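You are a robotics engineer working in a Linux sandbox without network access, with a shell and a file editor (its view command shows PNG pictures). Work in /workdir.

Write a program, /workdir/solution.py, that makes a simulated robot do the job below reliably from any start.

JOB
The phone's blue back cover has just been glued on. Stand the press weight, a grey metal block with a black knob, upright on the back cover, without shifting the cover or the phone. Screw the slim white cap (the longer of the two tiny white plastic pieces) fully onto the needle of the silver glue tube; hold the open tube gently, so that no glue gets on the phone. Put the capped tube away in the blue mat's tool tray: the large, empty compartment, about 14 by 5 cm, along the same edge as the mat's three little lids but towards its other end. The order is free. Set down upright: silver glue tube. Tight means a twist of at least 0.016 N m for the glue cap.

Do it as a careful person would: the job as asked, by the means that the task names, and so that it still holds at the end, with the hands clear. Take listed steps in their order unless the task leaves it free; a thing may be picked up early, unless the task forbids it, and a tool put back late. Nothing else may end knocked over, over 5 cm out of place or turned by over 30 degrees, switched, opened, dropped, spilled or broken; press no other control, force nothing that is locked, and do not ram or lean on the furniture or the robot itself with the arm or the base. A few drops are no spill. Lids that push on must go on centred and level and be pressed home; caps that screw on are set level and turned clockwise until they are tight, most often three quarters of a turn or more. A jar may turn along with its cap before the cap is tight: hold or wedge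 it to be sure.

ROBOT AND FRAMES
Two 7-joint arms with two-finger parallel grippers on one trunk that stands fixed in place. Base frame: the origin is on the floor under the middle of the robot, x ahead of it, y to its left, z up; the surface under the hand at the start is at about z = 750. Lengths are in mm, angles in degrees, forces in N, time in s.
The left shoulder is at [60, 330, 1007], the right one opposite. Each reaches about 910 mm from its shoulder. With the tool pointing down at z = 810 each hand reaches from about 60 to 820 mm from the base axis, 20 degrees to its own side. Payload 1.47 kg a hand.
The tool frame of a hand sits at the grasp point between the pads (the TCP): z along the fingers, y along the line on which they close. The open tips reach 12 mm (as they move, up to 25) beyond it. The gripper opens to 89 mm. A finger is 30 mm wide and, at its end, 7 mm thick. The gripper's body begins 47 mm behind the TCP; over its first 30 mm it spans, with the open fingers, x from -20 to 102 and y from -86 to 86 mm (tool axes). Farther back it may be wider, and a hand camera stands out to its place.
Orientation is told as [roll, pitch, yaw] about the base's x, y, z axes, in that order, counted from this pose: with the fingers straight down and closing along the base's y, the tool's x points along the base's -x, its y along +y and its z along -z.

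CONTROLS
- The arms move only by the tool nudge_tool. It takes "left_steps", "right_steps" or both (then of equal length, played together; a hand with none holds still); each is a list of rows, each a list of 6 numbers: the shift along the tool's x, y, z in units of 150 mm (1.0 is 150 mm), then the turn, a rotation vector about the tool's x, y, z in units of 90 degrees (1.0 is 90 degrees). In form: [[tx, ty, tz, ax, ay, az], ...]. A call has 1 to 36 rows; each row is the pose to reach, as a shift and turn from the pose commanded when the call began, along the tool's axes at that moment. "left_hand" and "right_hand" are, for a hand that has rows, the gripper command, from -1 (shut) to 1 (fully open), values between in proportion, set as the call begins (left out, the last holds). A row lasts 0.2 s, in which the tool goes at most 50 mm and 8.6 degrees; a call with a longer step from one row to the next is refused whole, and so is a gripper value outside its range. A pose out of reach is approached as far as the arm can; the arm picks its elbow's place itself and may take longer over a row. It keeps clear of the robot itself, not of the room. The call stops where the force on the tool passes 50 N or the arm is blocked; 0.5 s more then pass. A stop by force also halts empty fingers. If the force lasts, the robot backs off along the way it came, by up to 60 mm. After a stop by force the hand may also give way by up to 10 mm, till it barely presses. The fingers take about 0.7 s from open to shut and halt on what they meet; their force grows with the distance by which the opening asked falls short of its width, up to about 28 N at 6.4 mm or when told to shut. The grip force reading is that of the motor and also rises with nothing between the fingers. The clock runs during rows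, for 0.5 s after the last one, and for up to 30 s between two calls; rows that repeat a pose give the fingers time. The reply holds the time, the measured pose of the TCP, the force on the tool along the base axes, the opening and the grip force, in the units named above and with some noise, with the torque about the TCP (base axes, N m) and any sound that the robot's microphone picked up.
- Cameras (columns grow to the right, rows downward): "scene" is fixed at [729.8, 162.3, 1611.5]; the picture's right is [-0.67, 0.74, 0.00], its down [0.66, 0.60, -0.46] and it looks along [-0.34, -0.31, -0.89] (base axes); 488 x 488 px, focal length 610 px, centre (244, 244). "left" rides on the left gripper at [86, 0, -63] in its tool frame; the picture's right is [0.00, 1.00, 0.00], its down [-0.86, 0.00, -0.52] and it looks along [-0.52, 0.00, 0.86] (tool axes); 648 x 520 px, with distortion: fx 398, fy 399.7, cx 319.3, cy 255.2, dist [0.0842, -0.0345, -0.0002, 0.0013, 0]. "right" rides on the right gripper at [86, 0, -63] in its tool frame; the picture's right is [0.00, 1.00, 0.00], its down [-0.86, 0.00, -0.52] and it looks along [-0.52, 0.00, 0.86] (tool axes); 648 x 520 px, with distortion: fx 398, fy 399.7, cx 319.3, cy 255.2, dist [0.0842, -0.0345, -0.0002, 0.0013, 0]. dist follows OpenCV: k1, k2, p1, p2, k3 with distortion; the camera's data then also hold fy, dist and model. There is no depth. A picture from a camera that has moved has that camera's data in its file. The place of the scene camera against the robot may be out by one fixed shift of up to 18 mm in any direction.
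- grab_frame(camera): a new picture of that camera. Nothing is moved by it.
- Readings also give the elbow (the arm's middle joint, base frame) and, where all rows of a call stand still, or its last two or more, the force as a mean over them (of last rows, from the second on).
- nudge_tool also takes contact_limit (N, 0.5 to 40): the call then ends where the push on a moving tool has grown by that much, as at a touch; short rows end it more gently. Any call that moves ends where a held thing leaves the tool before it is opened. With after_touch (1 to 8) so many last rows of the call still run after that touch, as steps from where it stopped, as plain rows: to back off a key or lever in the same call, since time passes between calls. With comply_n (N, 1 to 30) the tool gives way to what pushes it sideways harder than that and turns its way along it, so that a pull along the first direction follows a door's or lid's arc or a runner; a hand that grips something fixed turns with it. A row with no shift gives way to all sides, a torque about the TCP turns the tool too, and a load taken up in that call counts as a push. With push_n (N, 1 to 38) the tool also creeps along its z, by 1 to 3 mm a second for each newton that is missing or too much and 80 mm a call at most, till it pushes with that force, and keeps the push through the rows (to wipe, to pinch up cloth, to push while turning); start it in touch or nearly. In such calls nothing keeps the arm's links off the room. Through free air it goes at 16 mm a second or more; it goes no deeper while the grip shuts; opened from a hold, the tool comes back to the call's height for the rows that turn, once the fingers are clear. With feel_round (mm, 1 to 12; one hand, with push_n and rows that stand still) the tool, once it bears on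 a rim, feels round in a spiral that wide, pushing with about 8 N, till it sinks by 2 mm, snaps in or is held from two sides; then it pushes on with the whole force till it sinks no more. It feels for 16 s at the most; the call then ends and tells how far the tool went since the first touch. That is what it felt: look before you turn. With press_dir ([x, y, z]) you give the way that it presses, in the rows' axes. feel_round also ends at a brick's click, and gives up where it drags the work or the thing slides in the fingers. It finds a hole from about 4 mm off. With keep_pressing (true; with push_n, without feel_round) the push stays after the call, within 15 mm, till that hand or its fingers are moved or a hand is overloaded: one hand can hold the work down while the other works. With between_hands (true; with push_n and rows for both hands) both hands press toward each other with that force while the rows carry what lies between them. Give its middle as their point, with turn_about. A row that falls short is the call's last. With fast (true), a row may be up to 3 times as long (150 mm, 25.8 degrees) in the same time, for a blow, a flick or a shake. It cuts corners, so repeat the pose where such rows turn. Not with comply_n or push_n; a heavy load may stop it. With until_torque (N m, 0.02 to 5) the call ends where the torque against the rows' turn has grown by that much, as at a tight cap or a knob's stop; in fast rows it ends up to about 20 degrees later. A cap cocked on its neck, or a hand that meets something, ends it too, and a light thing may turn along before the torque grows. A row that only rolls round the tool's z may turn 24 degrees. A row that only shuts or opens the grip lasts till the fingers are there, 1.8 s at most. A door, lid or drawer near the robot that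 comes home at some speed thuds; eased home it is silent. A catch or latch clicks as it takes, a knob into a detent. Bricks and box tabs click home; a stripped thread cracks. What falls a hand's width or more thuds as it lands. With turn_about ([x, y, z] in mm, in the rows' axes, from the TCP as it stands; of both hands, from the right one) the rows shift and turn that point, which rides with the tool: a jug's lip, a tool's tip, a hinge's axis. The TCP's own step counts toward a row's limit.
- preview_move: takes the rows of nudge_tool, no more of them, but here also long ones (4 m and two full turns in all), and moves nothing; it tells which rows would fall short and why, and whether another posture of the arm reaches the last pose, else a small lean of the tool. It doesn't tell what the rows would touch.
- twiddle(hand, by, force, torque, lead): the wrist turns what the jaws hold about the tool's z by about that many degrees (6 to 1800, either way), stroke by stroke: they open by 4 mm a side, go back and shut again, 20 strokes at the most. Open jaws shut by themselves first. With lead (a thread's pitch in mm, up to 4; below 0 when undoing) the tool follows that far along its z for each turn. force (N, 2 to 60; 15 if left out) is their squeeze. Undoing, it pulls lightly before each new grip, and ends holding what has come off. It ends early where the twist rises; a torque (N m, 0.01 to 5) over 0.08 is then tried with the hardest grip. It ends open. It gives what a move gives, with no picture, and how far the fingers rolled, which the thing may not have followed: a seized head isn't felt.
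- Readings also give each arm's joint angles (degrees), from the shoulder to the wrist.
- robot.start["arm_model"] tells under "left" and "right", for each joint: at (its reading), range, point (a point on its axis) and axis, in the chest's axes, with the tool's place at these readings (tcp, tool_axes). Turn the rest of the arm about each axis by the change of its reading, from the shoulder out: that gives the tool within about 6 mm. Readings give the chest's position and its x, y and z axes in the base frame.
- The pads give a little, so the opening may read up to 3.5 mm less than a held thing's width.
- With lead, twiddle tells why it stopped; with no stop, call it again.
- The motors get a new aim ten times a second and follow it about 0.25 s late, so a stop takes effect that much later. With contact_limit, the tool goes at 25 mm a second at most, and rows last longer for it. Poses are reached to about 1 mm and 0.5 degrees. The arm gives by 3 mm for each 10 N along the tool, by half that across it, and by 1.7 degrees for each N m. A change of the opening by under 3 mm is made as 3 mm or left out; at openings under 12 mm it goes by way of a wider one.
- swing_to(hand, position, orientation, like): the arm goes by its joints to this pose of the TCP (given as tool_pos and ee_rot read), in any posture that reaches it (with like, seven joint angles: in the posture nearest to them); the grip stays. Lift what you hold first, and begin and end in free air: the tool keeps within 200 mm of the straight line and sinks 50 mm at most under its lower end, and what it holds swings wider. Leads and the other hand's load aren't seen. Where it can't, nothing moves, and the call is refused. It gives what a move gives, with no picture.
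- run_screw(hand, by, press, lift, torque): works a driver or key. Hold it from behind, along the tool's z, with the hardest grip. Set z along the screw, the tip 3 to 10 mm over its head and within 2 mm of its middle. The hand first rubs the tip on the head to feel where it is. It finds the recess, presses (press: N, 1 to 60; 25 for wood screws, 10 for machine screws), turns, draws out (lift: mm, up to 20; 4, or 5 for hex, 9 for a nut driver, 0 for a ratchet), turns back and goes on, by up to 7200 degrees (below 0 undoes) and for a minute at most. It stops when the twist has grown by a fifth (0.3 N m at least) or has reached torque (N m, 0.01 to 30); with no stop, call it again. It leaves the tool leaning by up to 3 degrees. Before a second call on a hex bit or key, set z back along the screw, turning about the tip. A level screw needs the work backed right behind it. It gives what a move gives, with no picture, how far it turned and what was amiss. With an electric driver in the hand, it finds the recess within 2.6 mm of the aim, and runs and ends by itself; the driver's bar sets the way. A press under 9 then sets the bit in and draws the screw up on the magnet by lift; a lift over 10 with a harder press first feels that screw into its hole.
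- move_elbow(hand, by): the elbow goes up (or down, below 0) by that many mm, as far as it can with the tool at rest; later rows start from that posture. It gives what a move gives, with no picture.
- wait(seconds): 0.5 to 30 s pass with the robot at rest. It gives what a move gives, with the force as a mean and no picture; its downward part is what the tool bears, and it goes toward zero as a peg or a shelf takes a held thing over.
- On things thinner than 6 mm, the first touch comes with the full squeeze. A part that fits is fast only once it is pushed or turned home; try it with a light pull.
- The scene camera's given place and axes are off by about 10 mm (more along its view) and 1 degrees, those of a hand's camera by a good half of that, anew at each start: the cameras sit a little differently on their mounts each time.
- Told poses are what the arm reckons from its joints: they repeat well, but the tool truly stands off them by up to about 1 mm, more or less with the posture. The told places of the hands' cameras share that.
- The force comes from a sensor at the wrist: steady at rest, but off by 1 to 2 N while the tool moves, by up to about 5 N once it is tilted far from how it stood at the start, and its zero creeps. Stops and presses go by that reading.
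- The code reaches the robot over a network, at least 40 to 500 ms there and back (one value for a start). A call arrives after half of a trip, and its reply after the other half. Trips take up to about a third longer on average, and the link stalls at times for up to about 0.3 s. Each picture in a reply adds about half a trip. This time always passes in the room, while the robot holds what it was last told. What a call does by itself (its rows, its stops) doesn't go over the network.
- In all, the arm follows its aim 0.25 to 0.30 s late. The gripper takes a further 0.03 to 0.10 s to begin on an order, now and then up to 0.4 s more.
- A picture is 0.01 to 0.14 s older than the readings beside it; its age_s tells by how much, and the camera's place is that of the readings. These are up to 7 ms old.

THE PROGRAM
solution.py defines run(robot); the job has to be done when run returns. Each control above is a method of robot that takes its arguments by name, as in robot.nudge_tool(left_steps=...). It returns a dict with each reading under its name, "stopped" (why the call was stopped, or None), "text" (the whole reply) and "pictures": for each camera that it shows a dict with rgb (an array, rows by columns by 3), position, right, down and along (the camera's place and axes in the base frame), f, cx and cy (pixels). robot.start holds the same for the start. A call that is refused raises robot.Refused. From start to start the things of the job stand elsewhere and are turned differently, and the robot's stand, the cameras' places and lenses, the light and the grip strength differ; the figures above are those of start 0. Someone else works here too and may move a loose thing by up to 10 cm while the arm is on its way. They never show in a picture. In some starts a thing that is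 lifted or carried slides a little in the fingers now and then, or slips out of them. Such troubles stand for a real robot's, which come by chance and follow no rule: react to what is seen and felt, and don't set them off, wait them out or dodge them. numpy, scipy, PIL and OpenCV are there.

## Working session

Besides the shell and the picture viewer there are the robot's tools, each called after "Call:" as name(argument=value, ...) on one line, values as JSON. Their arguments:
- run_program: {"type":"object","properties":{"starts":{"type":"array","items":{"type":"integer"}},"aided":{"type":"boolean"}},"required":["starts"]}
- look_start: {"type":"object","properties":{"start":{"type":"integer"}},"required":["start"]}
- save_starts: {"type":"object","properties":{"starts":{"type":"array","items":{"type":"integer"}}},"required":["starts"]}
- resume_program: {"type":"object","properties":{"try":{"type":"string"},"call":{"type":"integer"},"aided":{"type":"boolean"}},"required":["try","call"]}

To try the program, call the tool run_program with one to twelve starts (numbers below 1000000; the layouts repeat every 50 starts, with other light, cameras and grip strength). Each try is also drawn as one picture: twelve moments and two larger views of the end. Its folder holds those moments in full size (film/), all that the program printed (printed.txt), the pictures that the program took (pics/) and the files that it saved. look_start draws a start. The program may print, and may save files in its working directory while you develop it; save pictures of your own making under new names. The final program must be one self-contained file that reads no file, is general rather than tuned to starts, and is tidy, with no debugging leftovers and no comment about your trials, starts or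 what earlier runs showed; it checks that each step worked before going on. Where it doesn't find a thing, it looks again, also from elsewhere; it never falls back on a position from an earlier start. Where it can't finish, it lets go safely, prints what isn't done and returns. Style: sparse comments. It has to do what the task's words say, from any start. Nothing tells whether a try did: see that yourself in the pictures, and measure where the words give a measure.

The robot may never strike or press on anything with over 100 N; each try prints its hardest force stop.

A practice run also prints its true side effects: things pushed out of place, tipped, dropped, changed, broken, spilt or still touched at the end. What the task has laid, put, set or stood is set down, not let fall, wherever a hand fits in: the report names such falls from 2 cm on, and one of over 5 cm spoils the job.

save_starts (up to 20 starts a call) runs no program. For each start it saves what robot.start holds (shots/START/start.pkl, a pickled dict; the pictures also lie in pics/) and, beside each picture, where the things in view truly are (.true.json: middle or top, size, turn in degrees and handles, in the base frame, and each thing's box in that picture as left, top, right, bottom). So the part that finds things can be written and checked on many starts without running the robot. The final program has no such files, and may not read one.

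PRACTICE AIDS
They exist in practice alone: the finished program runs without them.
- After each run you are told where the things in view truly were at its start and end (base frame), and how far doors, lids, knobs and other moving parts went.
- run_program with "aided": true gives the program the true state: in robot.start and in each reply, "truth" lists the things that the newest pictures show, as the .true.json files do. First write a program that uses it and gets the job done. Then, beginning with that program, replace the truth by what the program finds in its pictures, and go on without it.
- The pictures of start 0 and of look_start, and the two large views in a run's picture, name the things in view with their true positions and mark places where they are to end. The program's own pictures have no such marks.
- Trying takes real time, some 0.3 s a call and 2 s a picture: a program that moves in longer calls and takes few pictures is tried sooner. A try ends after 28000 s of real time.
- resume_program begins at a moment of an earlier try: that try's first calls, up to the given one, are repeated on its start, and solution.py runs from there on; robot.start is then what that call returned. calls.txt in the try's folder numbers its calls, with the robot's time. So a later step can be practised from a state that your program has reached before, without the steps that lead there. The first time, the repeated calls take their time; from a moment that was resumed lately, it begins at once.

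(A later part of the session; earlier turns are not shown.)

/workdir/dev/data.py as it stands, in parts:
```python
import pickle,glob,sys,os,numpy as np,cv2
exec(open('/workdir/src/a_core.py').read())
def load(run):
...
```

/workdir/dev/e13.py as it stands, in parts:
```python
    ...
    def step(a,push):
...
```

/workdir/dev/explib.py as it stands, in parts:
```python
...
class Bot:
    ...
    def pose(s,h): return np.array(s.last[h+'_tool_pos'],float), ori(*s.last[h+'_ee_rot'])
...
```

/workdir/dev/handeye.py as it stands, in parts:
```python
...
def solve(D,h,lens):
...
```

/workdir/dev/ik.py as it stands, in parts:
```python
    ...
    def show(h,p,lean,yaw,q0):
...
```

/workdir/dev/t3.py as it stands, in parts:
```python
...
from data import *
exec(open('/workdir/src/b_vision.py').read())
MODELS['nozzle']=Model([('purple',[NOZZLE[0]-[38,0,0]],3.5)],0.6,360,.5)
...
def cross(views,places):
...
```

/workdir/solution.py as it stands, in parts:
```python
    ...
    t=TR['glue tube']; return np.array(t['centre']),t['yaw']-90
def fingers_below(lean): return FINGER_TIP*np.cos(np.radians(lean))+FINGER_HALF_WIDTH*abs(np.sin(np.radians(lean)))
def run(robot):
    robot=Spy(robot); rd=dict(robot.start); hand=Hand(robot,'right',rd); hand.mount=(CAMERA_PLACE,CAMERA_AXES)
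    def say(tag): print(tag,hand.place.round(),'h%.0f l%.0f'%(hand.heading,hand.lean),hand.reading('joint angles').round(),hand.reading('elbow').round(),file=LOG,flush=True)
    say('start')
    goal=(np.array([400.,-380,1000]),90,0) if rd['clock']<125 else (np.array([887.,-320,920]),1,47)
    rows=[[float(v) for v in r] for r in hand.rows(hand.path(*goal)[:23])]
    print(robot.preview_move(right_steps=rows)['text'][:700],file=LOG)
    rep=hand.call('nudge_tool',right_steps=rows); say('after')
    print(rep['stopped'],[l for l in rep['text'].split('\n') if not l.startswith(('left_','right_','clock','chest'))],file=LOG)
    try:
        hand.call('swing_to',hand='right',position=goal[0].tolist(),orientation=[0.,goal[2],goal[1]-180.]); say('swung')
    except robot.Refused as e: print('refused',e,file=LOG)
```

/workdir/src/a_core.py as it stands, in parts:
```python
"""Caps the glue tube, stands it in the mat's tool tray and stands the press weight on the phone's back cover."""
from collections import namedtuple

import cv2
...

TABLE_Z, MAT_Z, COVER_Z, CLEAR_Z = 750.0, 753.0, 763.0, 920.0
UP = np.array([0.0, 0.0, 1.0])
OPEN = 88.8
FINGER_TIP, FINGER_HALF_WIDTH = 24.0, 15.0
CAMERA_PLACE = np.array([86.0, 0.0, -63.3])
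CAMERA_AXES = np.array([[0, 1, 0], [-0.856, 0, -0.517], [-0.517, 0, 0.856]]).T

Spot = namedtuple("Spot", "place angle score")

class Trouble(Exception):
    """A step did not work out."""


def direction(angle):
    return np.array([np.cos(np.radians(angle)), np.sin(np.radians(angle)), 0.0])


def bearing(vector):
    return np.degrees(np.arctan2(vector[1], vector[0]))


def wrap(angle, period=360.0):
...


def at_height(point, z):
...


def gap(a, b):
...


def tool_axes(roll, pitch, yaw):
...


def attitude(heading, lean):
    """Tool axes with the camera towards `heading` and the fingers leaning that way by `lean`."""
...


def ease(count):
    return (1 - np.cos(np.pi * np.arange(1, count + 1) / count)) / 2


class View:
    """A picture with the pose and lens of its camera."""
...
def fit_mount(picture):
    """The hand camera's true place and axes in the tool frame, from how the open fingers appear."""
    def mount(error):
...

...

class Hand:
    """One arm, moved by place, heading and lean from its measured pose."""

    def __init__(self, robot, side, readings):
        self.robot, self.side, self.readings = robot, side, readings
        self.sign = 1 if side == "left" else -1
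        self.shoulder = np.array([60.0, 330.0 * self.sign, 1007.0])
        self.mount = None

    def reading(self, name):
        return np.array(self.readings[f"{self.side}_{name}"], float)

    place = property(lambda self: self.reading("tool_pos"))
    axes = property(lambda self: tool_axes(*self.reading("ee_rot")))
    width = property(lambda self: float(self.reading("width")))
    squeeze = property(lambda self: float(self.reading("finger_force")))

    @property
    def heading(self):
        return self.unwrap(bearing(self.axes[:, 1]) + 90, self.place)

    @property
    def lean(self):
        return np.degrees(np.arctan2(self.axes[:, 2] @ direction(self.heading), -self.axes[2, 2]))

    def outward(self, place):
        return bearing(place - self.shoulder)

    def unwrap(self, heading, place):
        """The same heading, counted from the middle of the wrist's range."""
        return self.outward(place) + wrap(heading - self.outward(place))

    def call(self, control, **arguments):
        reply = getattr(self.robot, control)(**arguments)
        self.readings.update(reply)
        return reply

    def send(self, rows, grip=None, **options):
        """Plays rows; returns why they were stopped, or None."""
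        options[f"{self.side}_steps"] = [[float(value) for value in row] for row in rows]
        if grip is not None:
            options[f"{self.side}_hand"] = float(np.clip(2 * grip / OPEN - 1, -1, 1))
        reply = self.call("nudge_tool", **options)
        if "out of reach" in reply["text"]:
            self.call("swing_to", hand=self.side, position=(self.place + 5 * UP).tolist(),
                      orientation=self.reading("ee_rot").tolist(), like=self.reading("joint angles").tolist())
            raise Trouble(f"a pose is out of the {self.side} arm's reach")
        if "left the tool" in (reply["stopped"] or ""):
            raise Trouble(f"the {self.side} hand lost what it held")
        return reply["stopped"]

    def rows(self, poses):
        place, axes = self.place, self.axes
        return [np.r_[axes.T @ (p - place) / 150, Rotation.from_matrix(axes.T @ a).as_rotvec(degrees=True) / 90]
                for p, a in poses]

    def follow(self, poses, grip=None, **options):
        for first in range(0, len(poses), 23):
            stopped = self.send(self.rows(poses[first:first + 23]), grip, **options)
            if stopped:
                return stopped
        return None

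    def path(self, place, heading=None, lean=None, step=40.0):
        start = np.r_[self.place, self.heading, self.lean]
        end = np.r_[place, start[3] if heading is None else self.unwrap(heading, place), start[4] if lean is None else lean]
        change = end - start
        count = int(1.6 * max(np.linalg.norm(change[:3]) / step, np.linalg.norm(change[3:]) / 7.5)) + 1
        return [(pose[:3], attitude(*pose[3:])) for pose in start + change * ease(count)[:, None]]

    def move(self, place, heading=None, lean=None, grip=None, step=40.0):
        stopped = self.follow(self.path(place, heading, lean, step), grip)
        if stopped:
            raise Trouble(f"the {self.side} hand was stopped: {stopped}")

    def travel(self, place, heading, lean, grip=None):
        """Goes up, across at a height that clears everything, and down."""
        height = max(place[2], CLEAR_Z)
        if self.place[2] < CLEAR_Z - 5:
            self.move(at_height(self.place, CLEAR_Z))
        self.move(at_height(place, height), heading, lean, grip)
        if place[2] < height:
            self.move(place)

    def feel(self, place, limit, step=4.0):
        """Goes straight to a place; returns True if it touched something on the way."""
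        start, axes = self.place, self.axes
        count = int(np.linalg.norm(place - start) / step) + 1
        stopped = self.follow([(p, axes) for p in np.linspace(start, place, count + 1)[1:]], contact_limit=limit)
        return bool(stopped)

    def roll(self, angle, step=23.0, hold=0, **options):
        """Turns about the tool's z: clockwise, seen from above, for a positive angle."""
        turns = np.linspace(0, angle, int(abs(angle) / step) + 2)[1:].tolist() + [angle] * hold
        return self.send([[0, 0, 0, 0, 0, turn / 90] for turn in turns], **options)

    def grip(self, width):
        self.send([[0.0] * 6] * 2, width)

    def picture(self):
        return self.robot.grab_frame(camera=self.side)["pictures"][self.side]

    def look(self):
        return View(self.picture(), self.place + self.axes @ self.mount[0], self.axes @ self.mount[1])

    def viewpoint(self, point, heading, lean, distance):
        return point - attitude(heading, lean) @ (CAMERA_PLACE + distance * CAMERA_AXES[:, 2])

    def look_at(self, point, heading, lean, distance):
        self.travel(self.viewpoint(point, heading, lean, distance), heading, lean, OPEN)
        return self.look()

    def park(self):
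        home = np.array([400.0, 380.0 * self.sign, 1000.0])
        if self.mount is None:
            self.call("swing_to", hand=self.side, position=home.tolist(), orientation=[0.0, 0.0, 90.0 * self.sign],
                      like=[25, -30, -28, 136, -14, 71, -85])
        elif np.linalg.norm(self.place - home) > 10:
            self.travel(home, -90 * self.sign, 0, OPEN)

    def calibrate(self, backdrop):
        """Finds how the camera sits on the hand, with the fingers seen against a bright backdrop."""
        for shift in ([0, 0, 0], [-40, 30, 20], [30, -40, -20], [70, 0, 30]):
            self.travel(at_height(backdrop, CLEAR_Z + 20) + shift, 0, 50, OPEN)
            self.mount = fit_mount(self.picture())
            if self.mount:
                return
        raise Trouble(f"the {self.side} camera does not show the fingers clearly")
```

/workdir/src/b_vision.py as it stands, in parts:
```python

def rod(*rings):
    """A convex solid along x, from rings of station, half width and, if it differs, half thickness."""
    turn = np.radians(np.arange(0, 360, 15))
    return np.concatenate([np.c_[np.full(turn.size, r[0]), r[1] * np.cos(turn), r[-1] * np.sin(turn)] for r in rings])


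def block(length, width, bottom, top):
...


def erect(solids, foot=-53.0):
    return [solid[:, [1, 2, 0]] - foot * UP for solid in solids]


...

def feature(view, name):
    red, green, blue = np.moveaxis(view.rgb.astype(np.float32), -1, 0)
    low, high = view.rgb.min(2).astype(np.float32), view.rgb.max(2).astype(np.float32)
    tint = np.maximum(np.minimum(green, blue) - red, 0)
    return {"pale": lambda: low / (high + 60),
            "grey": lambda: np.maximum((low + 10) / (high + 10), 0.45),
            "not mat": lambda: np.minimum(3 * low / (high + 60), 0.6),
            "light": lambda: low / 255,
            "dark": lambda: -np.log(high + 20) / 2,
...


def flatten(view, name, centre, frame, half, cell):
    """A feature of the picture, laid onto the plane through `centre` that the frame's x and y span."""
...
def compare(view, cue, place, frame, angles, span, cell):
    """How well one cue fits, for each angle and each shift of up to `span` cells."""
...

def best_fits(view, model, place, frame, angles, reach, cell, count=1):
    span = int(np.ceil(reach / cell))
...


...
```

View /workdir/pics/m.png

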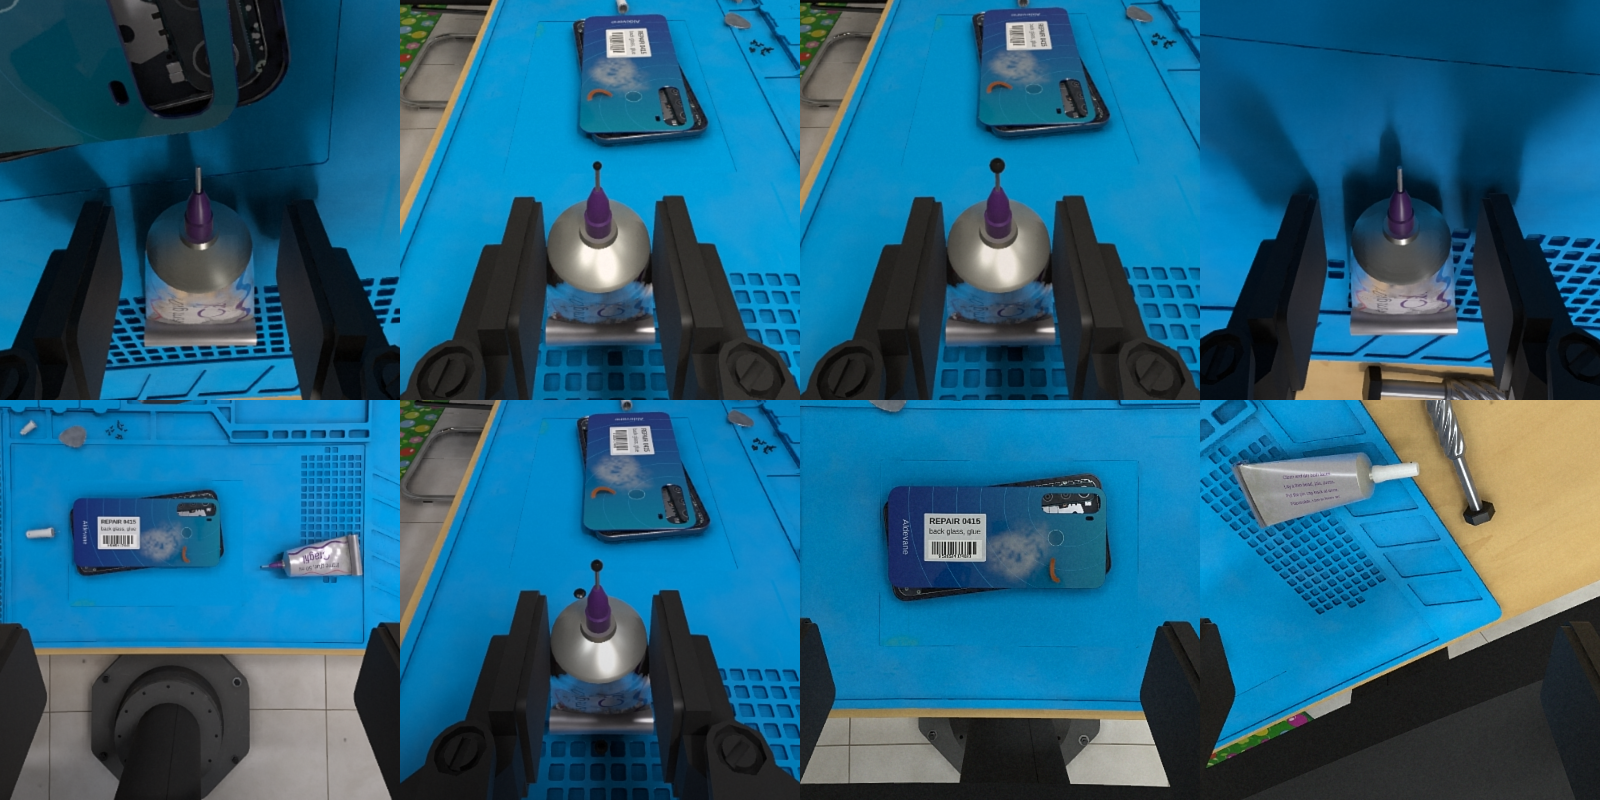

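```bash
cd /workdir; cp src/c_job.py dev/c_job_v2.py; python3 - <<'E'
s=open('src/a_core.py').read()
s=s.replace('''from collections import namedtuple
''','''from collections import Counter, namedtuple
from contextlib import suppress
''')
s=s.replace("750.0, 753.0, 763.0, 920.0","750.0, 753.0, 763.0, 975.0")
s=s.replace('''Spot = namedtuple("Spot", "place angle score")''','''Spot = namedtuple("Spot", "name place angle score")''')
s=s.replace('''    """A step did not work out."""

''','''    """A step did not work out."""


def require(condition, complaint):
    if not condition:
        raise Trouble(complaint)

''')
s=s.replace('''def ease(count):''','''def fingers_below(lean):
    """How far the fingers' lowest corner lies under the TCP."""
    return FINGER_TIP * np.cos(np.radians(lean)) + FINGER_HALF_WIDTH * abs(np.sin(np.radians(lean)))


def clearance(poses, points):
    """The least distance between the points and the hand in these poses."""
    local = np.array([(points - place) @ axes for place, axes in poses])[..., None, :]
    return np.linalg.norm(local - local.clip(HAND_BOXES[:, 0], HAND_BOXES[:, 1]), axis=-1).min()


def ease(count):''')
s=s.replace('''CAMERA_PLACE = np''','''HAND_BOXES = np.array([[[-15, -30, -47], [15, 30, 24]], [[-22, -86, -85], [45, 86, -47]],
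                       [[45, -45, -100], [105, 45, -47]], [[-50, -50, -330], [50, 50, -85]]])
CAMERA_PLACE = np''')
a=s.index('class Hand:')
s=s[:a]+'''class Hand:
    """One arm, moved by place, heading and lean from its measured pose."""

    def __init__(self, robot, side, readings):
        self.robot, self.side, self.readings = robot, side, readings
        self.sign = 1 if side == "left" else -1
        self.shoulder = np.array([60.0, 330.0 * self.sign, 1007.0])
        self.mount = None

    def reading(self, name):
        return np.array(self.readings[f"{self.side}_{name}"], float)

    place = property(lambda self: self.reading("tool_pos"))
    axes = property(lambda self: tool_axes(*self.reading("ee_rot")))
    width = property(lambda self: float(self.reading("width")))
    squeeze = property(lambda self: float(self.reading("finger_force")))
    holds = property(lambda self: self.width > 3 and self.squeeze > 2.5)

    @property
    def heading(self):
        return self.unwrap(bearing(self.axes[:, 1]) + 90, self.place)

    @property
    def lean(self):
        return np.degrees(np.arctan2(self.axes[:, 2] @ direction(self.heading), -self.axes[2, 2]))

    def outward(self, place):
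        return bearing(place - self.shoulder)

    def unwrap(self, heading, place):
        """The same heading, counted from the middle of the wrist's range."""
        return self.outward(place) + wrap(heading - self.outward(place))

    def call(self, control, **arguments):
        try:
            reply = getattr(self.robot, control)(**arguments)
        except self.robot.Refused as refusal:
            raise Trouble(f"{control} was refused: {refusal}") from refusal
        self.readings.update(reply)
        return reply

    def send(self, rows, grip=None, **options):
        """Plays rows; returns why they were stopped, or None."""
        options[f"{self.side}_steps"] = np.array(rows, float).tolist()
        if grip is not None:
            options[f"{self.side}_hand"] = float(np.clip(2 * grip / OPEN - 1, -1, 1))
        reply = self.call("nudge_tool", **options)
        if "out of reach" in reply["text"]:
            # Makes the pose that was reached the commanded one again.
            self.call("swing_to", hand=self.side, position=(self.place + 5 * UP).tolist(),
                      orientation=self.reading("ee_rot").tolist(), like=self.reading("joint angles").tolist())
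            raise Trouble(f"a pose is out of the {self.side} arm's reach")
        require("left the tool" not in (reply["stopped"] or ""), f"the {self.side} hand lost what it held")
        return reply["stopped"]

    def rows(self, poses):
        place, axes = self.place, self.axes
        return [np.r_[axes.T @ (p - place) / 150, Rotation.from_matrix(axes.T @ a).as_rotvec(degrees=True) / 90]
                for p, a in poses]

    def reaches(self, poses):
        rows = np.array(self.rows(poses[::-1][::len(poses) // 30 + 1][::-1])).tolist()
        return "fall short" not in self.call("preview_move", **{f"{self.side}_steps": rows})["text"]

    def follow(self, poses, grip=None):
        for first in range(0, len(poses), 23):
            stopped = self.send(self.rows(poses[first:first + 23]), grip)
            require(not stopped, f"the {self.side} hand was stopped: {stopped}")

    def path(self, *stations, step=40.0):
        """Poses along straight legs through stations of place, heading and lean; None keeps the last value."""
        start, poses = np.r_[self.place, self.heading, self.lean], []
        for place, heading, lean in stations:
            end = np.r_[place, start[3] if heading is None else self.unwrap(heading, place), start[4] if lean is None else lean]
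            change = end - start
            count = int(1.6 * max(np.linalg.norm(change[:3]) / step, np.linalg.norm(change[3:]) / 7.5)) + 1
            poses += [(pose[:3], attitude(*pose[3:])) for pose in start + change * ease(count)[:, None]]
            start = end
        return poses

    def move(self, place, heading=None, lean=None, grip=None, step=40.0):
        self.follow(self.path((place, heading, lean), step=step), grip)

    def settle(self, place, heading=None, lean=None):
        for _ in range(4):
            self.move(place, heading, lean, step=10)
            if gap(self.place, place) < 0.4:
                return

    def rise(self):
        if self.place[2] < CLEAR_Z - 30:
            self.move(at_height(self.place, CLEAR_Z))

    def travel(self, place, heading, lean, grip=OPEN):
        """Takes the empty hand up, across into a posture with room for the wrist, and down."""
        self.rise()
        outward = self.outward(place)
        self.call("swing_to", hand=self.side, position=at_height(place, max(place[2], CLEAR_Z)).tolist(),
                  orientation=[0.0, float(lean), float(wrap(heading - 180))],
                  like=[float(a) for a in (-self.sign * outward, 20, 0, 100, 0, 70, self.sign * wrap(heading - outward))])
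        self.move(place, heading, lean, grip)

    def feel(self, place, limit, step=4.0):
        """Goes straight to a place; returns True if it touched something on the way."""
        count = min(int(np.linalg.norm(place - self.place) / step) + 1, 36)
        poses = [(p, self.axes) for p in np.linspace(self.place, place, count + 1)[1:]]
        return bool(self.send(self.rows(poses), contact_limit=limit))

    def roll(self, angle, step=23.0, **options):
        """Turns about the tool's z: clockwise, seen from above, for a positive angle."""
        turns = np.linspace(0, angle, int(abs(angle) / step) + 2)[1:]
        return self.send([[0, 0, 0, 0, 0, turn / 90] for turn in turns], **options)

    def grip(self, width):
        self.send([[0.0] * 6] * 2, width)

    def let_go(self):
        """Sets down what it still holds, and withdraws."""
        if self.holds:
            with suppress(Trouble):
                self.move(self.place + 8 * UP, step=8)
                self.feel(self.place - 140 * UP, 1.5)
        if self.place[2] < CLEAR_Z - 30:
            self.grip(self.width + 18)
            self.rise()

    def picture(self):
        return self.call("grab_frame", camera=self.side)["pictures"][self.side]

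    def look(self):
        return View(self.picture(), self.place + self.axes @ self.mount[0], self.axes @ self.mount[1])

    def look_at(self, point, distance, heading=None, lean=45):
        heading = self.outward(point) if heading is None else heading
        self.travel(point - attitude(heading, lean) @ (CAMERA_PLACE + distance * CAMERA_AXES[:, 2]), heading, lean)
        return self.look()

    def park(self):
        home = np.array([400.0, 380.0 * self.sign, 1000.0])
        if np.linalg.norm(self.place - home) > 10:
            self.travel(home, -90 * self.sign, 0)

    def calibrate(self, backdrop):
        """Finds how the camera sits on the hand, with the fingers seen against a bright backdrop."""
        for shift in ([0, 0, -30], [-40, 30, 0], [30, -40, -50], [70, 0, 0]):
            with suppress(Trouble):
                self.travel(at_height(backdrop, CLEAR_Z) + shift, 0, 50)
                self.mount = fit_mount(self.picture())
            if self.mount:
                return
        raise Trouble(f"the {self.side} camera does not show the fingers clearly")
'''
open('src/a_core.py','w').write(s)

s=open('src/b_vision.py').read()
a=s.index('def erect'); b=s.index('def feature')
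s=s[:a]+'''def lying(solids, radius=TUBE_RADIUS):
    return [solid + radius * UP for solid in solids]


def standing(solids, foot=-TUBE_LENGTH / 2):
    return [solid[:, [1, 2, 0]] - foot * UP for solid in solids]


BODY = [rod((-42, 19.8, 3), (25, 13.4)), rod((-52, 21, 3), (-47, 21, 5.5), (-41, 21, 3))]
SHOULDER = [rod((25, 13.4), (30, 4.5))]
NOZZLE = [rod((31, 3.6), (38, 3.4), (45, 1.3))]
CAP = [rod((-13, 3.2), (-12, 3.9), (8, 4.1)), rod((5, 4.0), (10, 4.9), (13, 4.9))]
FITTED_CAP = [solid * [-1, 1, 1] + [46, 0, 0] for solid in CAP]
KNOB = standing([rod((40, 12.2), (48, 12.2), (52, 9))], 0)

# A cue is a colour feature, the solids that stand out in it, and the width of the rim they are compared with.
Model = namedtuple("Model", "cues cell period least")
MODELS = {
    "mat": Model([("blue", [block(*MAT_SIZE, 0, 0)], 30)], 8.0, 180, 0.5),
    "cover": Model([("not blue", [block(158, 76, -3, 0)], 12)], 4.0, 180, 0.6),
    "weight": Model([("grey", [block(80, 48, 0, 24)] + KNOB, 8), ("dark", KNOB, 7)], 2.5, 180, 0.5),
    "cap": Model([("pale", lying(CAP + [rod((13, 0.2), (21, 0.2))], CAP_RADIUS), 4)], 1.2, 360, 0.8),
    "mouth": Model([("pale", [rod((-10, 4), (-7, 4.1), (-3, 4.9), (0, 4.9))], 3)], 0.8, 360, 0.5),
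    "nozzle": Model([("purple", [NOZZLE[0] - [38, 0, 0]], 3.5)], 0.8, 360, 0.5),
    "lying open tube": Model([("pale", lying(BODY + SHOULDER), 7), ("purple", lying(NOZZLE), 5)], 2.0, 360, 0.55),
    "lying capped tube": Model([("pale", lying(BODY + SHOULDER), 7), ("pale", lying(FITTED_CAP), 4)], 2.0, 360, 0.55),
    "standing open tube": Model([("not mat", standing(BODY), 6), ("pale", standing(SHOULDER), 4),
                                 ("purple", standing(NOZZLE), 4)], 1.5, 180, 0.58),
    "standing capped tube": Model([("not mat", standing(BODY), 6), ("pale", standing(SHOULDER + FITTED_CAP), 4),
                                   ("light", standing(FITTED_CAP), 4)], 1.5, 180, 0.55),
}
LYING = ["lying open tube", "lying capped tube"]
STANDING = ["standing open tube", "standing capped tube"]


'''+s[b:]
a=s.index('def best_fits')
s=s[:a]+'''def best_fits(view, name, place, frame, angles, reach, cell, count=1):
    span = int(np.ceil(reach / cell))
    scores = np.mean([compare(view, cue, place, frame, angles, span, cell) for cue in MODELS[name].cues], 0)
    for _ in range(count):
        turn, row, column = np.unravel_index(scores.argmax(), scores.shape)
        yield Spot(name, place + frame[:, :2] @ [column - span, row - span] * cell, angles[turn], float(scores.max()))
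        scores[:, max(row - 8, 0):row + 9, max(column - 8, 0):column + 9] = -1


def fit(view, name, near, reach, angle=None, frame=np.eye(3)):
    """The best pose of a model within reach of a place, on the plane through it, coarse to fine."""
    model = MODELS[name]
    angles = np.arange(0.0, model.period, 10) if angle is None else angle + np.arange(-10.0, 11, 10)
    spots = best_fits(view, name, near, frame, angles, reach, model.cell, 4 if reach > 20 * model.cell else 1)
    for cell, turns in ((model.cell / 2, np.arange(-9, 10, 3)), (model.cell / 5, np.arange(-3, 4))):
        spots = [best(next(best_fits(view, name, s.place, frame, s.angle + turns, 6 * cell, cell)) for s in spots)]
    return spots[0]


def best(spots):
    return max(spots, key=lambda spot: spot.score)


def trusted(spot):
    require(spot.score >= MODELS[spot.name].least, f"the {spot.name} is not where it was looked for")
    return spot


def sight(view, name, near, reach, angle):
    """A point on the ray to an upright part, found on the vertical plane that faces the camera."""
    towards = direction(bearing(view.origin - near))
    return trusted(fit(view, name, near, reach, angle, np.array([np.cross(UP, towards), UP, towards]).T)).place


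def crossing(views, points):
    """Where, seen from above, the rays from two cameras to these points cross."""
    normals = np.array([direction(bearing(point - view.origin) + 90) for view, point in zip(views, points)])
    return at_height(np.linalg.solve(normals[:, :2], (normals * points).sum(1)), points[0][2])


def tray_side(view, mat):
    """The mat's angle, such that the edge with the compartments lies to the left of its direction."""
    frame = Rotation.from_euler("z", mat.angle, degrees=True).as_matrix()
    edges = np.hypot(*np.gradient(flatten(view, "dark", mat.place, frame, 140, 1.0)))
    return wrap(mat.angle + 180 * (edges[:60].mean() > edges[-60:].mean()))
'''
s=s.replace('''

def rod(''','''

MAT_SIZE, COVER_SIZE, TRAY_SIZE = np.array([460.0, 300.0]), np.array([155.0, 72.0]), np.array([136.0, 45.0])
TUBE_LENGTH, TUBE_RADIUS, NOZZLE_Z, CAP_SEAT = 106.0, 13.2, 91.0, 86.0
CAP_LENGTH, CAP_RADIUS, THREAD = 26.0, 4.3, 540.0
KNOB_Z = 46.0


def rod(''',1)
open('src/b_vision.py','w').write(s)
E
cat > src/c_job.py <<'E'


# Places on the mat, from its middle: along its length towards the tray's end, and across towards the tray's edge.
TRAY = (106.0, 112.0)
WORK_SPOTS = [(145.0, across) for across in (-50.0, -20.0, 10.0, 35.0)]
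PLAIN_PATCH = (-165.0, -95.0)
LOOKOUTS = [(100.0, -10.0), (-140.0, -10.0), (60.0, 240.0), (-180.0, 240.0), (290.0, 180.0)]

TUBE_GRIP_AT, TUBE_LEAN, CAP_LEAN = 20.0, -12.0, 45.0
TRIES = 5


def inside(spot, size, point):
    offset = point - spot.place
    return (abs(np.array([offset @ direction(spot.angle), offset @ direction(spot.angle + 90)])) < size / 2).all()


class Job:
    def __init__(self, robot):
        readings = dict(robot.start)
        self.left, self.right = Hand(robot, "left", readings), Hand(robot, "right", readings)
        self.mat = self.cover = self.tube = None
        self.turned = 0.0
        self.tight = self.weighted = self.stowed = self.checked = False

    def on_mat(self, along, across):
        return self.mat.place + along * direction(self.mat.angle) + across * direction(self.mat.angle + 90)

    def grounded(self, point):
        for spot, size in ((self.cover, COVER_SIZE), (self.mat, MAT_SIZE)):
            if spot and inside(spot, size, point):
                return at_height(point, spot.place[2])
        return at_height(point, TABLE_Z)

    def find(self, view, names, near, reach):
        spot = best(fit(view, name, at_height(near, MAT_Z), reach) for name in names)
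        for _ in range(2):
            if self.grounded(spot.place)[2] != spot.place[2]:
                spot = fit(view, spot.name, self.grounded(spot.place), 12, spot.angle)
        return trusted(spot)

    def seek(self, hand, names, first):
        """Looks over the table part by part, and checks from closer by what it finds."""
        for lookout in LOOKOUTS[first:] + LOOKOUTS[:first]:
            with suppress(Trouble):
                point = self.on_mat(*lookout)
                rough = self.find(hand.look_at(point, 430), names, point, 280)
                return self.find(hand.look_at(rough.place, 280), names, rough.place, 110)
        raise Trouble(f"the {names[0].split()[-1]} is nowhere to be seen")

    def confirm(self, hand, spot, slack):
        now = trusted(fit(hand.look(), spot.name, spot.place, 2 * slack, spot.angle))
        require(gap(now.place, spot.place) < slack, f"the {spot.name} has been moved")
        return now

    def survey(self):
        self.left.park()
        self.right.park()
        scene = View(self.right.call("grab_frame", camera="scene")["pictures"]["scene"])
        ahead = np.array([500.0, 0.0, MAT_Z])
        rough = fit(scene, "mat", ahead, 400)
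        centre = rough.place if rough.score > MODELS["mat"].least else ahead
        for hand in (self.left, self.right):
            hand.calibrate(centre + [70, 0, 0])
            self.left.park()
        for shift in ([-25, 0, 0], [40, -120, 0], [40, 120, 0]):
            with suppress(Trouble):
                view = self.right.look_at(centre + shift, 430, heading=0, lean=31)
                mat = trusted(fit(view, "mat", centre, 200))
                self.cover = trusted(fit(view, "cover", at_height(mat.place, COVER_Z), 150))
                self.mat = mat._replace(angle=tray_side(view, mat))
                return
        raise Trouble("the mat and the phone are nowhere to be seen")

    def find_tube(self):
        self.tube = self.seek(self.right, LYING + STANDING, 0)

    def pinch_tube(self, heading):
        """Takes the lying tube by the round end of its body, only as firmly as needed to lift it."""
        hand, tube = self.right, self.tube
        grasp = tube.place + TUBE_GRIP_AT * direction(tube.angle) + (fingers_below(TUBE_LEAN) + 1.5) * UP
        hand.travel(grasp + 40 * UP, heading, TUBE_LEAN, 46)
        self.confirm(hand, tube, 5)
        hand.feel(grasp, 3)
        require(hand.place[2] < grasp[2] + 9, "the fingers do not get down beside the tube")
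        self.confirm(hand, tube, 6)
        width = 29.3
        for _ in range(4):
            hand.grip(width)
            if 5.0 < hand.squeeze < 9.5:
                return
            width += np.clip((hand.squeeze - 7) / 3, -1.5, 1.5)
            hand.grip(38)
        raise Trouble("the tube is not held gently")

    def tilt_in_hand(self, tail):
        """How far the held tube's top leans away from the hand; `tail` is where its tail would be if upright."""
        view, pinch = self.right.look(), (TUBE_LENGTH / 2 + TUBE_GRIP_AT) * UP
        name, fits = STANDING[LYING.index(self.tube.name)], {}
        for tilt in np.arange(-21.0, 22, 1.5):
            frame = Rotation.from_rotvec(tilt * direction(self.right.heading + 90), degrees=True).as_matrix()
            fits[tilt] = next(best_fits(view, name, tail + pinch - frame @ pinch, frame, [self.right.heading + 90], 5, 0.6))
        return max(fits, key=lambda tilt: fits[tilt].score)

    def stand_tube(self):
        hand, tube = self.right, self.tube
        self.pinch_tube(tube.angle)
        tail = tube.place - TUBE_LENGTH / 2 * direction(tube.angle) + TUBE_RADIUS * UP
        held = hand.axes.T @ (tail - hand.place)
        spot = min((self.on_mat(*s) for s in WORK_SPOTS), key=lambda p: abs(p[0] - 490))
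        start, heading = hand.heading, hand.unwrap(self.mat.angle + 180, spot)
        poses = [(hand.place + lift * UP, hand.axes) for lift in (2, 6, 10)]
        for tilt in 90 * ease(20 + int(abs(heading - start) / 5)):
            share = 1 - np.cos(np.radians(tilt))
            axes = attitude(start + share * (heading - start), tilt + TUBE_LEAN)
            poses.append((tail + share * (spot - tail) + 10 * UP - axes @ held, axes))
        hand.follow(poses)
        tilt = self.tilt_in_hand(hand.place + hand.axes @ held)
        if abs(tilt) > 3.5:
            hand.move(hand.place, lean=hand.lean + tilt)
        require(hand.feel(hand.place - 22 * UP, 1.0, 1.2), "the tube does not touch the mat")
        hand.grip(55)
        self.tube = tube._replace(place=spot)
        self.observe(STANDING)

    def observe(self, names):
        """Looks at the standing tube from the side, with a plain part of the mat behind its tip."""
        heading = bearing(self.on_mat(*PLAIN_PATCH) - self.tube.place)
        station = self.tube.place - 95 * direction(heading) + CAP_SEAT * UP
        if np.linalg.norm(self.right.place - station) > 8:
            self.right.travel(station, heading, 75, 55)
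        self.tube = self.find(self.right.look(), STANDING, self.tube.place, 25)
        require(self.tube.name in names, f"the right camera shows a {self.tube.name}")

    def fetch_cap(self):
        """Picks the cap up by its closed half; returns where its mouth is in the tool frame."""
        def grasp():
            return cap.place - CAP_LENGTH / 2 * direction(cap.angle) + fingers_below(CAP_LEAN) * UP

        hand = self.left
        cap = self.seek(hand, ["cap"], 1)
        hand.travel(grasp() + 25 * UP, cap.angle, CAP_LEAN, 22)
        cap = self.confirm(hand, cap, 6)
        hand.move(grasp() + 4 * UP, cap.angle, step=8)
        hand.feel(grasp() - 5.5 * UP, 1.0, 0.8)
        hand.move(hand.place + 0.8 * UP)
        cap = self.confirm(hand, cap, 3)
        hand.grip(0)
        require(6 < hand.width < 11, "the cap is not between the fingers")
        mouth = cap.place + CAP_LENGTH / 2 * direction(cap.angle) + CAP_RADIUS * UP
        return hand.axes.T @ (mouth - hand.place) * [1, 0, 1]

    def lower_cap(self, mouth, heading, lean):
        """Sights needle and cap with both cameras and slides the cap on; returns True if it went over the needle."""
        hand, tip = self.left, self.tube.place + TUBE_LENGTH * UP
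        hand.move(tip + 22 * UP - attitude(heading, lean) @ mouth, heading, lean, step=20)
        views = [hand.look(), self.right.look()]
        nozzle = crossing(views, [sight(view, "nozzle", self.tube.place + NOZZLE_Z * UP, 10, 90) for view in views])
        eye, between = views[1].origin, hand.axes[:, 1]
        ray = sight(views[1], "mouth", hand.place + hand.axes @ mouth, 8, -90) - eye
        offset = eye + ray * (between @ (hand.place - eye)) / (between @ ray) - hand.place
        above = at_height(nozzle, tip[2]) - offset
        hand.settle(above + 9 * UP)
        if not hand.feel(above - 14 * UP, 1.0, 2.5):
            hand.feel(above - 26 * UP, 1.2, 0.8)
        return hand.place[2] < above[2] - 10

    def cap_tube(self):
        hand, heading, lean = self.left, self.mat.angle - 90, CAP_LEAN - 93
        self.observe(STANDING[:1])
        mouth = self.fetch_cap()
        source = (hand.place + 35 * UP, hand.heading, CAP_LEAN)
        beside_phone = self.cover.place + 75 * direction(self.mat.angle + 90) + 55 * UP
        before_tube = self.tube.place - 70 * direction(self.mat.angle) + 155 * UP
        try:
            hand.follow(hand.path(source, (beside_phone, None, None), (before_tube, heading, lean), step=30))
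            self.observe(STANDING[:1])
            require(any(self.lower_cap(mouth, heading, lean) for _ in range(3)), "the cap does not go over the needle")
        except Trouble:
            if hand.holds:
                hand.follow(hand.path((at_height(hand.place, before_tube[2] + 20), None, None),
                                      (source[0] + 80 * UP, *source[1:]), source))
            raise
        hand.grip(26)
        hand.move(hand.place + 25 * direction(heading) + 45 * UP, step=15)
        hand.move(at_height(hand.place - 150 * direction(self.mat.angle), CLEAR_Z), lean=0)
        hand.park()
        self.observe(STANDING[1:])

    def check_weight(self):
        view = self.right.look_at(self.cover.place, 300)
        self.cover = trusted(fit(view, "cover", self.cover.place, 110))
        weight = fit(view, "weight", self.cover.place, 30)
        self.weighted = weight.score > MODELS["weight"].least and inside(self.cover, np.array([50, 20]), weight.place)

    def carry_path(self, hand, weight, lean):
        """A way onto the cover for the gripped weight, turning it along the cover as far as reach and the tube allow."""
        side = direction(self.cover.angle + 90)
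        side *= np.sign(side @ (weight.place - self.cover.place))
        turn = wrap(self.cover.angle - weight.angle, 180)
        knob = hand.axes.T @ (weight.place + KNOB_Z * UP - hand.place)
        tube = self.tube.place + np.arange(0, 113, 16)[:, None] * UP if self.tube and self.tube.name in STANDING else None
        for end in hand.heading + np.array([turn, turn - 180 * np.sign(turn), 0.7 * turn, 0.35 * turn, 0]):
            over = self.cover.place + (KNOB_Z + 14) * UP - attitude(end, lean) @ knob
            poses = hand.path((at_height(hand.place, over[2]), None, None), step=10)
            poses = hand.path((poses[-1][0], None, None), (over + 90 * side, end, lean), (over, end, lean), step=25)
            if (tube is None or clearance(poses + [(over - 14 * UP, poses[-1][1])], tube) > 15) and hand.reaches(poses):
                return poses
        raise Trouble("there is no way for the weight onto the cover")

    def place_weight(self):
        self.check_weight()
        if self.weighted:
            return
        weight = self.seek(self.right, ["weight"], 2)
        hand = min((self.left, self.right), key=lambda h: gap(h.shoulder, weight.place))
        if hand is self.left:
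            self.right.park()
        heading = hand.outward(weight.place)
        lean = np.clip((gap(hand.shoulder, weight.place) - 650) / 4, 15, 60)
        reach = KNOB_Z * UP - attitude(heading, lean) @ [0, 0, 15]
        hand.travel(weight.place + reach + 35 * UP, heading, lean, 50)
        weight = self.confirm(hand, weight, 8)
        require(not hand.feel(weight.place + reach, 4), "the fingers do not get down beside the knob")
        weight = self.confirm(hand, weight, 6)
        poses = self.carry_path(hand, weight, lean)
        hand.grip(0)
        require(18 < hand.width < 28, "the knob is not between the fingers")
        hand.follow(poses)
        require(hand.feel(hand.place - 24 * UP, 2.5, 0.8), "the weight does not touch the cover")
        hand.move(hand.place - 1.5 * UP)
        hand.grip(50)
        hand.rise()
        self.left.park()
        self.check_weight()
        require(self.weighted, "the weight is not on the cover")

    def take_cap(self, heading):
        """Grips the standing tube's cap from above, after sighting it from two sides; returns the grasp."""
        hand, tube = self.right, self.tube
        top = (CAP_SEAT + CAP_LENGTH) * UP
        hand.travel(tube.place + top + 55 * UP, heading - 90, 0)
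        views = [hand.look()]
        hand.roll(-90)
        views.append(hand.look())
        place = crossing(views, [self.find(view, [tube.name], tube.place, 10).place for view in views])
        self.tube = tube._replace(place=place)
        hand.move(place + top + 32 * UP, heading, 0, 24)
        require(not hand.feel(place + top + 8 * UP, 1.0), "the fingers do not get down beside the cap")
        hand.settle(place + top + 8 * UP, heading, 0)
        require(gap(self.find(hand.look(), [tube.name], place, 10).place, place) < 5, "the tube has been moved")
        self.close_on_cap()
        return place + top + 8 * UP

    def close_on_cap(self):
        self.right.grip(0)
        require(6 < self.right.width < 11, "the cap is not between the fingers")

    def tighten(self):
        """Screws the cap down while pressing the tube onto the mat, which keeps it from turning along."""
        hand = self.right
        first = hand.outward(self.tube.place) + 135
        grasp = self.take_cap(first)
        # The last stroke ends with the pads parallel to the tube's tail, so that the tube cannot tip between them.
        last = 120 + wrap(first - self.tube.angle - 120, 180)
        stalls = 0
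        while self.turned < THREAD + 400 and stalls < 6:
            before, ahead = hand.heading, THREAD - self.turned
            stroke = min(ahead - last, 200) if ahead > last + 15 else max(ahead, 0) + 45
            push = 6 if ahead > -20 else 10
            stopped = hand.roll(stroke, 12, push_n=push, until_torque=0.03)
            self.turned += before - hand.heading
            stalls = stalls + 1 if stopped else 0
            if stopped and (self.turned > THREAD - 30 or stalls > 2):
                hand.roll(np.clip(THREAD + 12 - self.turned, 6, 42), 4, push_n=push)
                self.tight = True
                require(self.turned < THREAD + 40, "the tube may have turned along with its cap")
                return
            hand.move(hand.place + 4 * UP, lean=0)
            hand.grip(22)
            hand.settle(grasp, lean=0)
            hand.roll(hand.heading - first)
            hand.settle(grasp, lean=0)
            self.close_on_cap()
        raise Trouble("the cap does not get tight")

    def stow(self):
        hand, tray = self.right, self.mat._replace(place=self.on_mat(*TRAY))
        self.observe(STANDING[1:])
        if self.tight:
            self.take_cap(hand.outward(tray.place) + wrap(self.tube.angle - hand.outward(tray.place), 180))
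        else:
            self.tighten()
        hand.move(hand.place + 23 * UP, step=8)
        heading = hand.outward(tray.place) + wrap(tray.angle - hand.outward(tray.place), 180)
        hand.move(at_height(tray.place, hand.place[2]), heading, 0, step=25)
        require(hand.feel(hand.place - 28 * UP, 1.0, 0.8), "the tube does not touch the tray")
        hand.grip(30)
        hand.move(hand.place + 50 * UP, step=12)
        self.tube = self.find(hand.look(), STANDING[1:], tray.place, 15)
        self.stowed = True

    def check(self):
        """A last look at both results, once the hand is away from them."""
        tray = self.mat._replace(place=self.on_mat(*TRAY))
        self.check_weight()
        self.stowed = False
        self.tube = self.find(self.right.look_at(tray.place, 300, lean=60), LYING + STANDING, tray.place, 60)
        self.stowed = self.tube.name == STANDING[1] and inside(tray, TRAY_SIZE, self.tube.place)
        self.checked = self.stowed and self.weighted

    def wanted(self):
        if not self.mat:
            return [self.survey]
        state = self.tube and self.tube.name
        return [step for step, due in ((self.find_tube, not state), (self.stand_tube, state in LYING),
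                                       (self.cap_tube, state == STANDING[0]), (self.place_weight, not self.weighted),
                                       (self.stow, state == STANDING[1] and not self.stowed),
                                       (self.check, self.stowed and self.weighted and not self.checked)) if due]

    def attempt(self, step):
        try:
            step()
        except Trouble as trouble:
            print(f"{step.__name__}: {trouble}")
            for undo in (self.left.let_go, self.right.let_go, self.left.park):
                with suppress(Trouble):
                    undo()
            if step != self.place_weight:
                self.tube = None


def run(robot):
    job, tries = Job(robot), Counter()
    while steps := [step for step in job.wanted() if tries[step] < (3 * TRIES if step == job.find_tube else TRIES)]:
        tries[steps[0]] += 1
        job.attempt(steps[0])
    for hand in (job.left, job.right):
        with suppress(Trouble):
            hand.park()
    for done, task in ((job.weighted, "the weight is not on the cover"), (job.tight, "the cap is not tight on the tube"),
                       (job.stowed, "the tube is not standing in the tray")):
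        if not done:
            print(f"Not done: {task}.")
E
cat > dev/harness.py <<'E'


import pickle,time,traceback
DEV=dict(truth={},views=[],log=open('log.txt','w'),clock=0,job=None)
KEEP=('press weight','phone back cover','glue tube','glue cap','mat tool tray')
def say(*a): print('%.0f'%DEV['clock'],*a,file=DEV['log'],flush=True)
def brief(n):
    t=DEV['truth'].get(n); return '%s y%d t%d'%([int(v) for v in t['centre']],t['yaw'],t['tilt']) if t else '-'
class Spy:
    def __init__(s,r): s.r=r; s.start=r.start; s.Refused=r.Refused; s.keep(r.start)
    def keep(s,rep):
        for t in rep.get('truth',[]): DEV['truth'][t['name']]=t
        DEV['clock']=rep.get('clock',DEV['clock'])
        for l in rep.get('text','').split('\n'):
            if any(w in l for w in('sound','heard','microphone','out of reach','fall short')): say('   !!',l[:200])
        return rep
    def __getattr__(s,n):
        def f(**k):
            try: return s.keep(getattr(s.r,n)(**k))
            except s.Refused as e: say('   REFUSED',n,str(e)[:200]); raise
        return f
def state(h): return '%s %s h%.0f l%.0f w%.1f g%.1f F%s Tz%.2f'%(h.side[0],h.place.round(1),h.heading,h.lean,h.width,h.squeeze,h.reading('ft_force'),h.reading('ft_torque')[2])
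def keepview(v,**m):
    v.meta=dict(m,truth={k:dict(DEV['truth'][k]) for k in KEEP if k in DEV['truth']}); v.index=len(DEV['views']); DEV['views'].append(v); return v
_look=Hand.look
Hand.look=lambda self: keepview(_look(self),side=self.side,place=self.place,axes=self.axes,width=self.width)
_fit=fit
def fit(view,name,near,reach,*a):
    s=_fit(view,name,near,reach,*a); err=''
    key={'weight':'press weight','cover':'phone back cover','tube':'glue tube','nozzle':'glue tube','cap':'glue cap','mouth':'glue cap'}.get(name.split()[-1])
    if key in DEV['truth']: err='err %s | %s'%((s.place-DEV['truth'][key]['centre'])[:2].round(1),brief(key))
    say('     fit v%s'%getattr(view,'index','-'),name,'r%d'%reach,s.place.round(1),'a%.0f'%s.angle,'sc %.2f'%s.score,err); return s
def wrapm(cls,n,show):
    f=getattr(cls,n)
    def g(self,*a,**k):
        r=f(self,*a,**k); show(self,r,a,k); return r
    g.__name__=n; setattr(cls,n,g)
wrapm(Hand,'feel',lambda h,r,a,k: say('  feel',r,state(h)))
wrapm(Hand,'grip',lambda h,r,a,k: say('  grip %.1f'%a[0],state(h)))
wrapm(Hand,'roll',lambda h,r,a,k: k and say('  roll %.0f'%a[0],bool(r),state(h),'turned %.0f'%DEV['job'].turned))
wrapm(Hand,'travel',lambda h,r,a,k: say('  travel',h.side[0],h.place.round(),'h%.0f l%.0f'%(h.heading,h.lean),h.reading('joint angles').round()))
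wrapm(Hand,'calibrate',lambda h,r,a,k: say('  mount',(h.mount[0]-CAMERA_PLACE).round(1)))
wrapm(Job,'tilt_in_hand',lambda j,r,a,k: say('  tilt',r,brief('glue tube')))
_attempt=Job.attempt
def attempt(self,step):
    DEV['job']=self; say('STEP',step.__name__); _attempt(self,step)
Job.attempt=attempt
_ti=Trouble.__init__
Trouble.__init__=lambda self,m: (_ti(self,m),say('  TROUBLE',m))[0]
_run=run
def run(robot):
    try: _run(Spy(robot))
    except Exception: say(traceback.format_exc()); raise
    finally:
        say('END',*[brief(n) for n in KEEP[:4]])
        pickle.dump(dict(views=[{k:x for k,x in v.__dict__.items() if k!='features'} for v in DEV['views']],calls=[]),open('data.pkl','wb'))
E
cat > dev/build.sh <<'E'
cd /workdir; cat src/a_core.py src/b_vision.py src/c_job.py > final.py
if [ "$1" = final ]; then cp final.py solution.py; else cat final.py dev/harness.py > solution.py; fi; python3 -m py_compile solution.py && wc -l solution.py
E
bash dev/build.sh
cat > dev/t5.py <<'E'
import sys,time; sys.path.insert(0,'dev')
from data import *
exec(open('/workdir/final.py').read())
class H: pass
for r in ['024_start0','030_start13','032_start33','032_start35','032_start31','032_start7']:
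    V,C=load(r)
    m=fit(V[1],'mat',np.array([500,0,753.]),200); print(r,'mat',m.angle,tray_side(V[1],m))
    for k,v in enumerate(V):
        t=v.meta['truth'].get('glue tube')
        if v.meta['side']=='right' and 25<v.meta['width']<35 and t['tilt']<20 and v.meta['place'][2]<850:
            j=Job.__new__(Job); j.right=H(); j.right.look=lambda:v; j.right.heading=bearing(v.meta['axes'][:,1])+90; j.tube=Spot(LYING[0],0,0,0)
            print('  held',k,[float(j.tilt_in_hand(np.array(t['centre'])-53*UP+[0,0,dz])) for dz in(-3,0,3)],t['tilt'])
        if v.meta['side']=='right' and v.origin[2]>1100 and k>1:
            foot=v.origin+v.axes[:,2]*(753-v.origin[2])/v.axes[2,2]
            s=[fit(v,n,foot,280) for n in LYING+STANDING+['weight','cap']]
            print('  over',k,[(round(x.score,2),int(gap(x.place,v.meta['truth'].get(n,t)['centre']))) for x,n in zip(s,['glue tube']*4+['press weight','glue cap'])],'tilt',t['tilt'])
E
python3 dev/t5.py
```

```text
838 solution.py
024_start0 mat 90.0 -90.0
  held 6 [-4.5, -4.5, -6.0] 0
  held 7 [-4.5, -4.5, -4.5] 0
  over 40 [(0.33, 380), (0.47, 194), (0.4, 3), (0.53, 13), (0.87, 2), (0.66, 411)] tilt 0
030_start13 mat 90.0 -90.0
  over 2 [(0.59, 2), (0.48, 87), (0.36, 80), (0.42, 79), (0.77, 4), (0.71, 451)] tilt 90
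  held 6 [-6.0, -6.0, -7.5] 1
  held 7 [-6.0, -7.5, -7.5] 1
  over 38 [(0.45, 2), (0.82, 2), (0.38, 186), (0.46, 298), (0.88, 3), (0.75, 6)] tilt 78
032_start33 mat 90.0 -90.0
  over 2 [(0.6, 0), (0.48, 85), (0.36, 80), (0.34, 18), (0.73, 2), (0.73, 350)] tilt 90
  over 8 [(0.77, 0), (0.64, 238), (0.46, 25), (0.49, 197), (0.46, 451), (0.92, 0)] tilt 90
  held 12 [-4.5, -4.5, -6.0] 1
  held 13 [-4.5, -4.5, -6.0] 0
  over 28 [(0.37, 201), (0.47, 226), (0.48, 0), (0.67, 0), (0.48, 399), (0.7, 159)] tilt 0
  over 30 [(0.36, 201), (0.48, 226), (0.48, 0), (0.67, 0), (0.48, 399), (0.7, 242)] tilt 0
  over 32 [(0.37, 201), (0.48, 226), (0.48, 0), (0.67, 0), (0.47, 399), (0.69, 159)] tilt 0
  over 34 [(0.36, 201), (0.48, 227), (0.48, 1), (0.66, 0), (0.49, 399), (0.69, 243)] tilt 0
  over 39 [(0.37, 201), (0.48, 227), (0.48, 0), (0.66, 0), (0.49, 400), (0.69, 246)] tilt 0
032_start35 mat 90.0 -90.0
  over 2 [(0.53, 42), (0.57, 81), (0.36, 13), (0.41, 18), (0.69, 5), (0.7, 174)] tilt 90
  held 6 [-4.5, -6.0, -6.0] 0
  held 7 [-4.5, -4.5, -6.0] 0
  over 23 [(0.37, 203), (0.52, 435), (0.48, 1), (0.69, 1), (0.47, 289), (0.65, 259)] tilt 0
  over 39 [(0.35, 390), (0.52, 388), (0.4, 3), (0.55, 2), (0.87, 4), (0.65, 162)] tilt 0
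032_start31 mat 90.0 -90.0
  over 2 [(0.66, 0), (0.57, 155), (0.27, 50), (0.39, 19), (0.81, 2), (0.71, 500)] tilt 90
  held 8 [-6.0, -7.5, -9.0] 2
  held 9 [-6.0, -7.5, -9.0] 2
  over 24 [(0.37, 260), (0.48, 377), (0.49, 1), (0.68, 1), (0.47, 437), (0.68, 149)] tilt 0
  over 26 [(0.38, 196), (0.48, 375), (0.49, 0), (0.68, 1), (0.47, 437), (0.69, 148)] tilt 0
  over 28 [(0.37, 196), (0.49, 375), (0.49, 1), (0.68, 1), (0.47, 437), (0.68, 148)] tilt 0
  over 30 [(0.39, 196), (0.48, 375), (0.49, 0), (0.68, 1), (0.48, 436), (0.63, 148)] tilt 0
  over 32 [(0.38, 196), (0.48, 376), (0.49, 0), (0.67, 1), (0.47, 436), (0.64, 148)] tilt 0
  over 34 [(0.38, 195), (0.49, 221), (0.49, 0), (0.68, 1), (0.47, 437), (0.62, 206)] tilt 0
  over 36 [(0.39, 196), (0.49, 376), (0.49, 0), (0.67, 1), (0.47, 437), (0.68, 149)] tilt 0
032_start7 mat 90.0 -90.0
  over 2 [(0.32, 31), (0.49, 459), (0.27, 314), (0.37, 23), (0.71, 3), (0.71, 500)] tilt 90
  held 6 [-4.5, -4.5, -6.0] 0
  held 7 [-4.5, -6.0, -6.0] 0
  over 32 [(0.34, 387), (0.5, 198), (0.37, 1), (0.46, 1), (0.87, 2), (0.69, 9)] tilt 0
```

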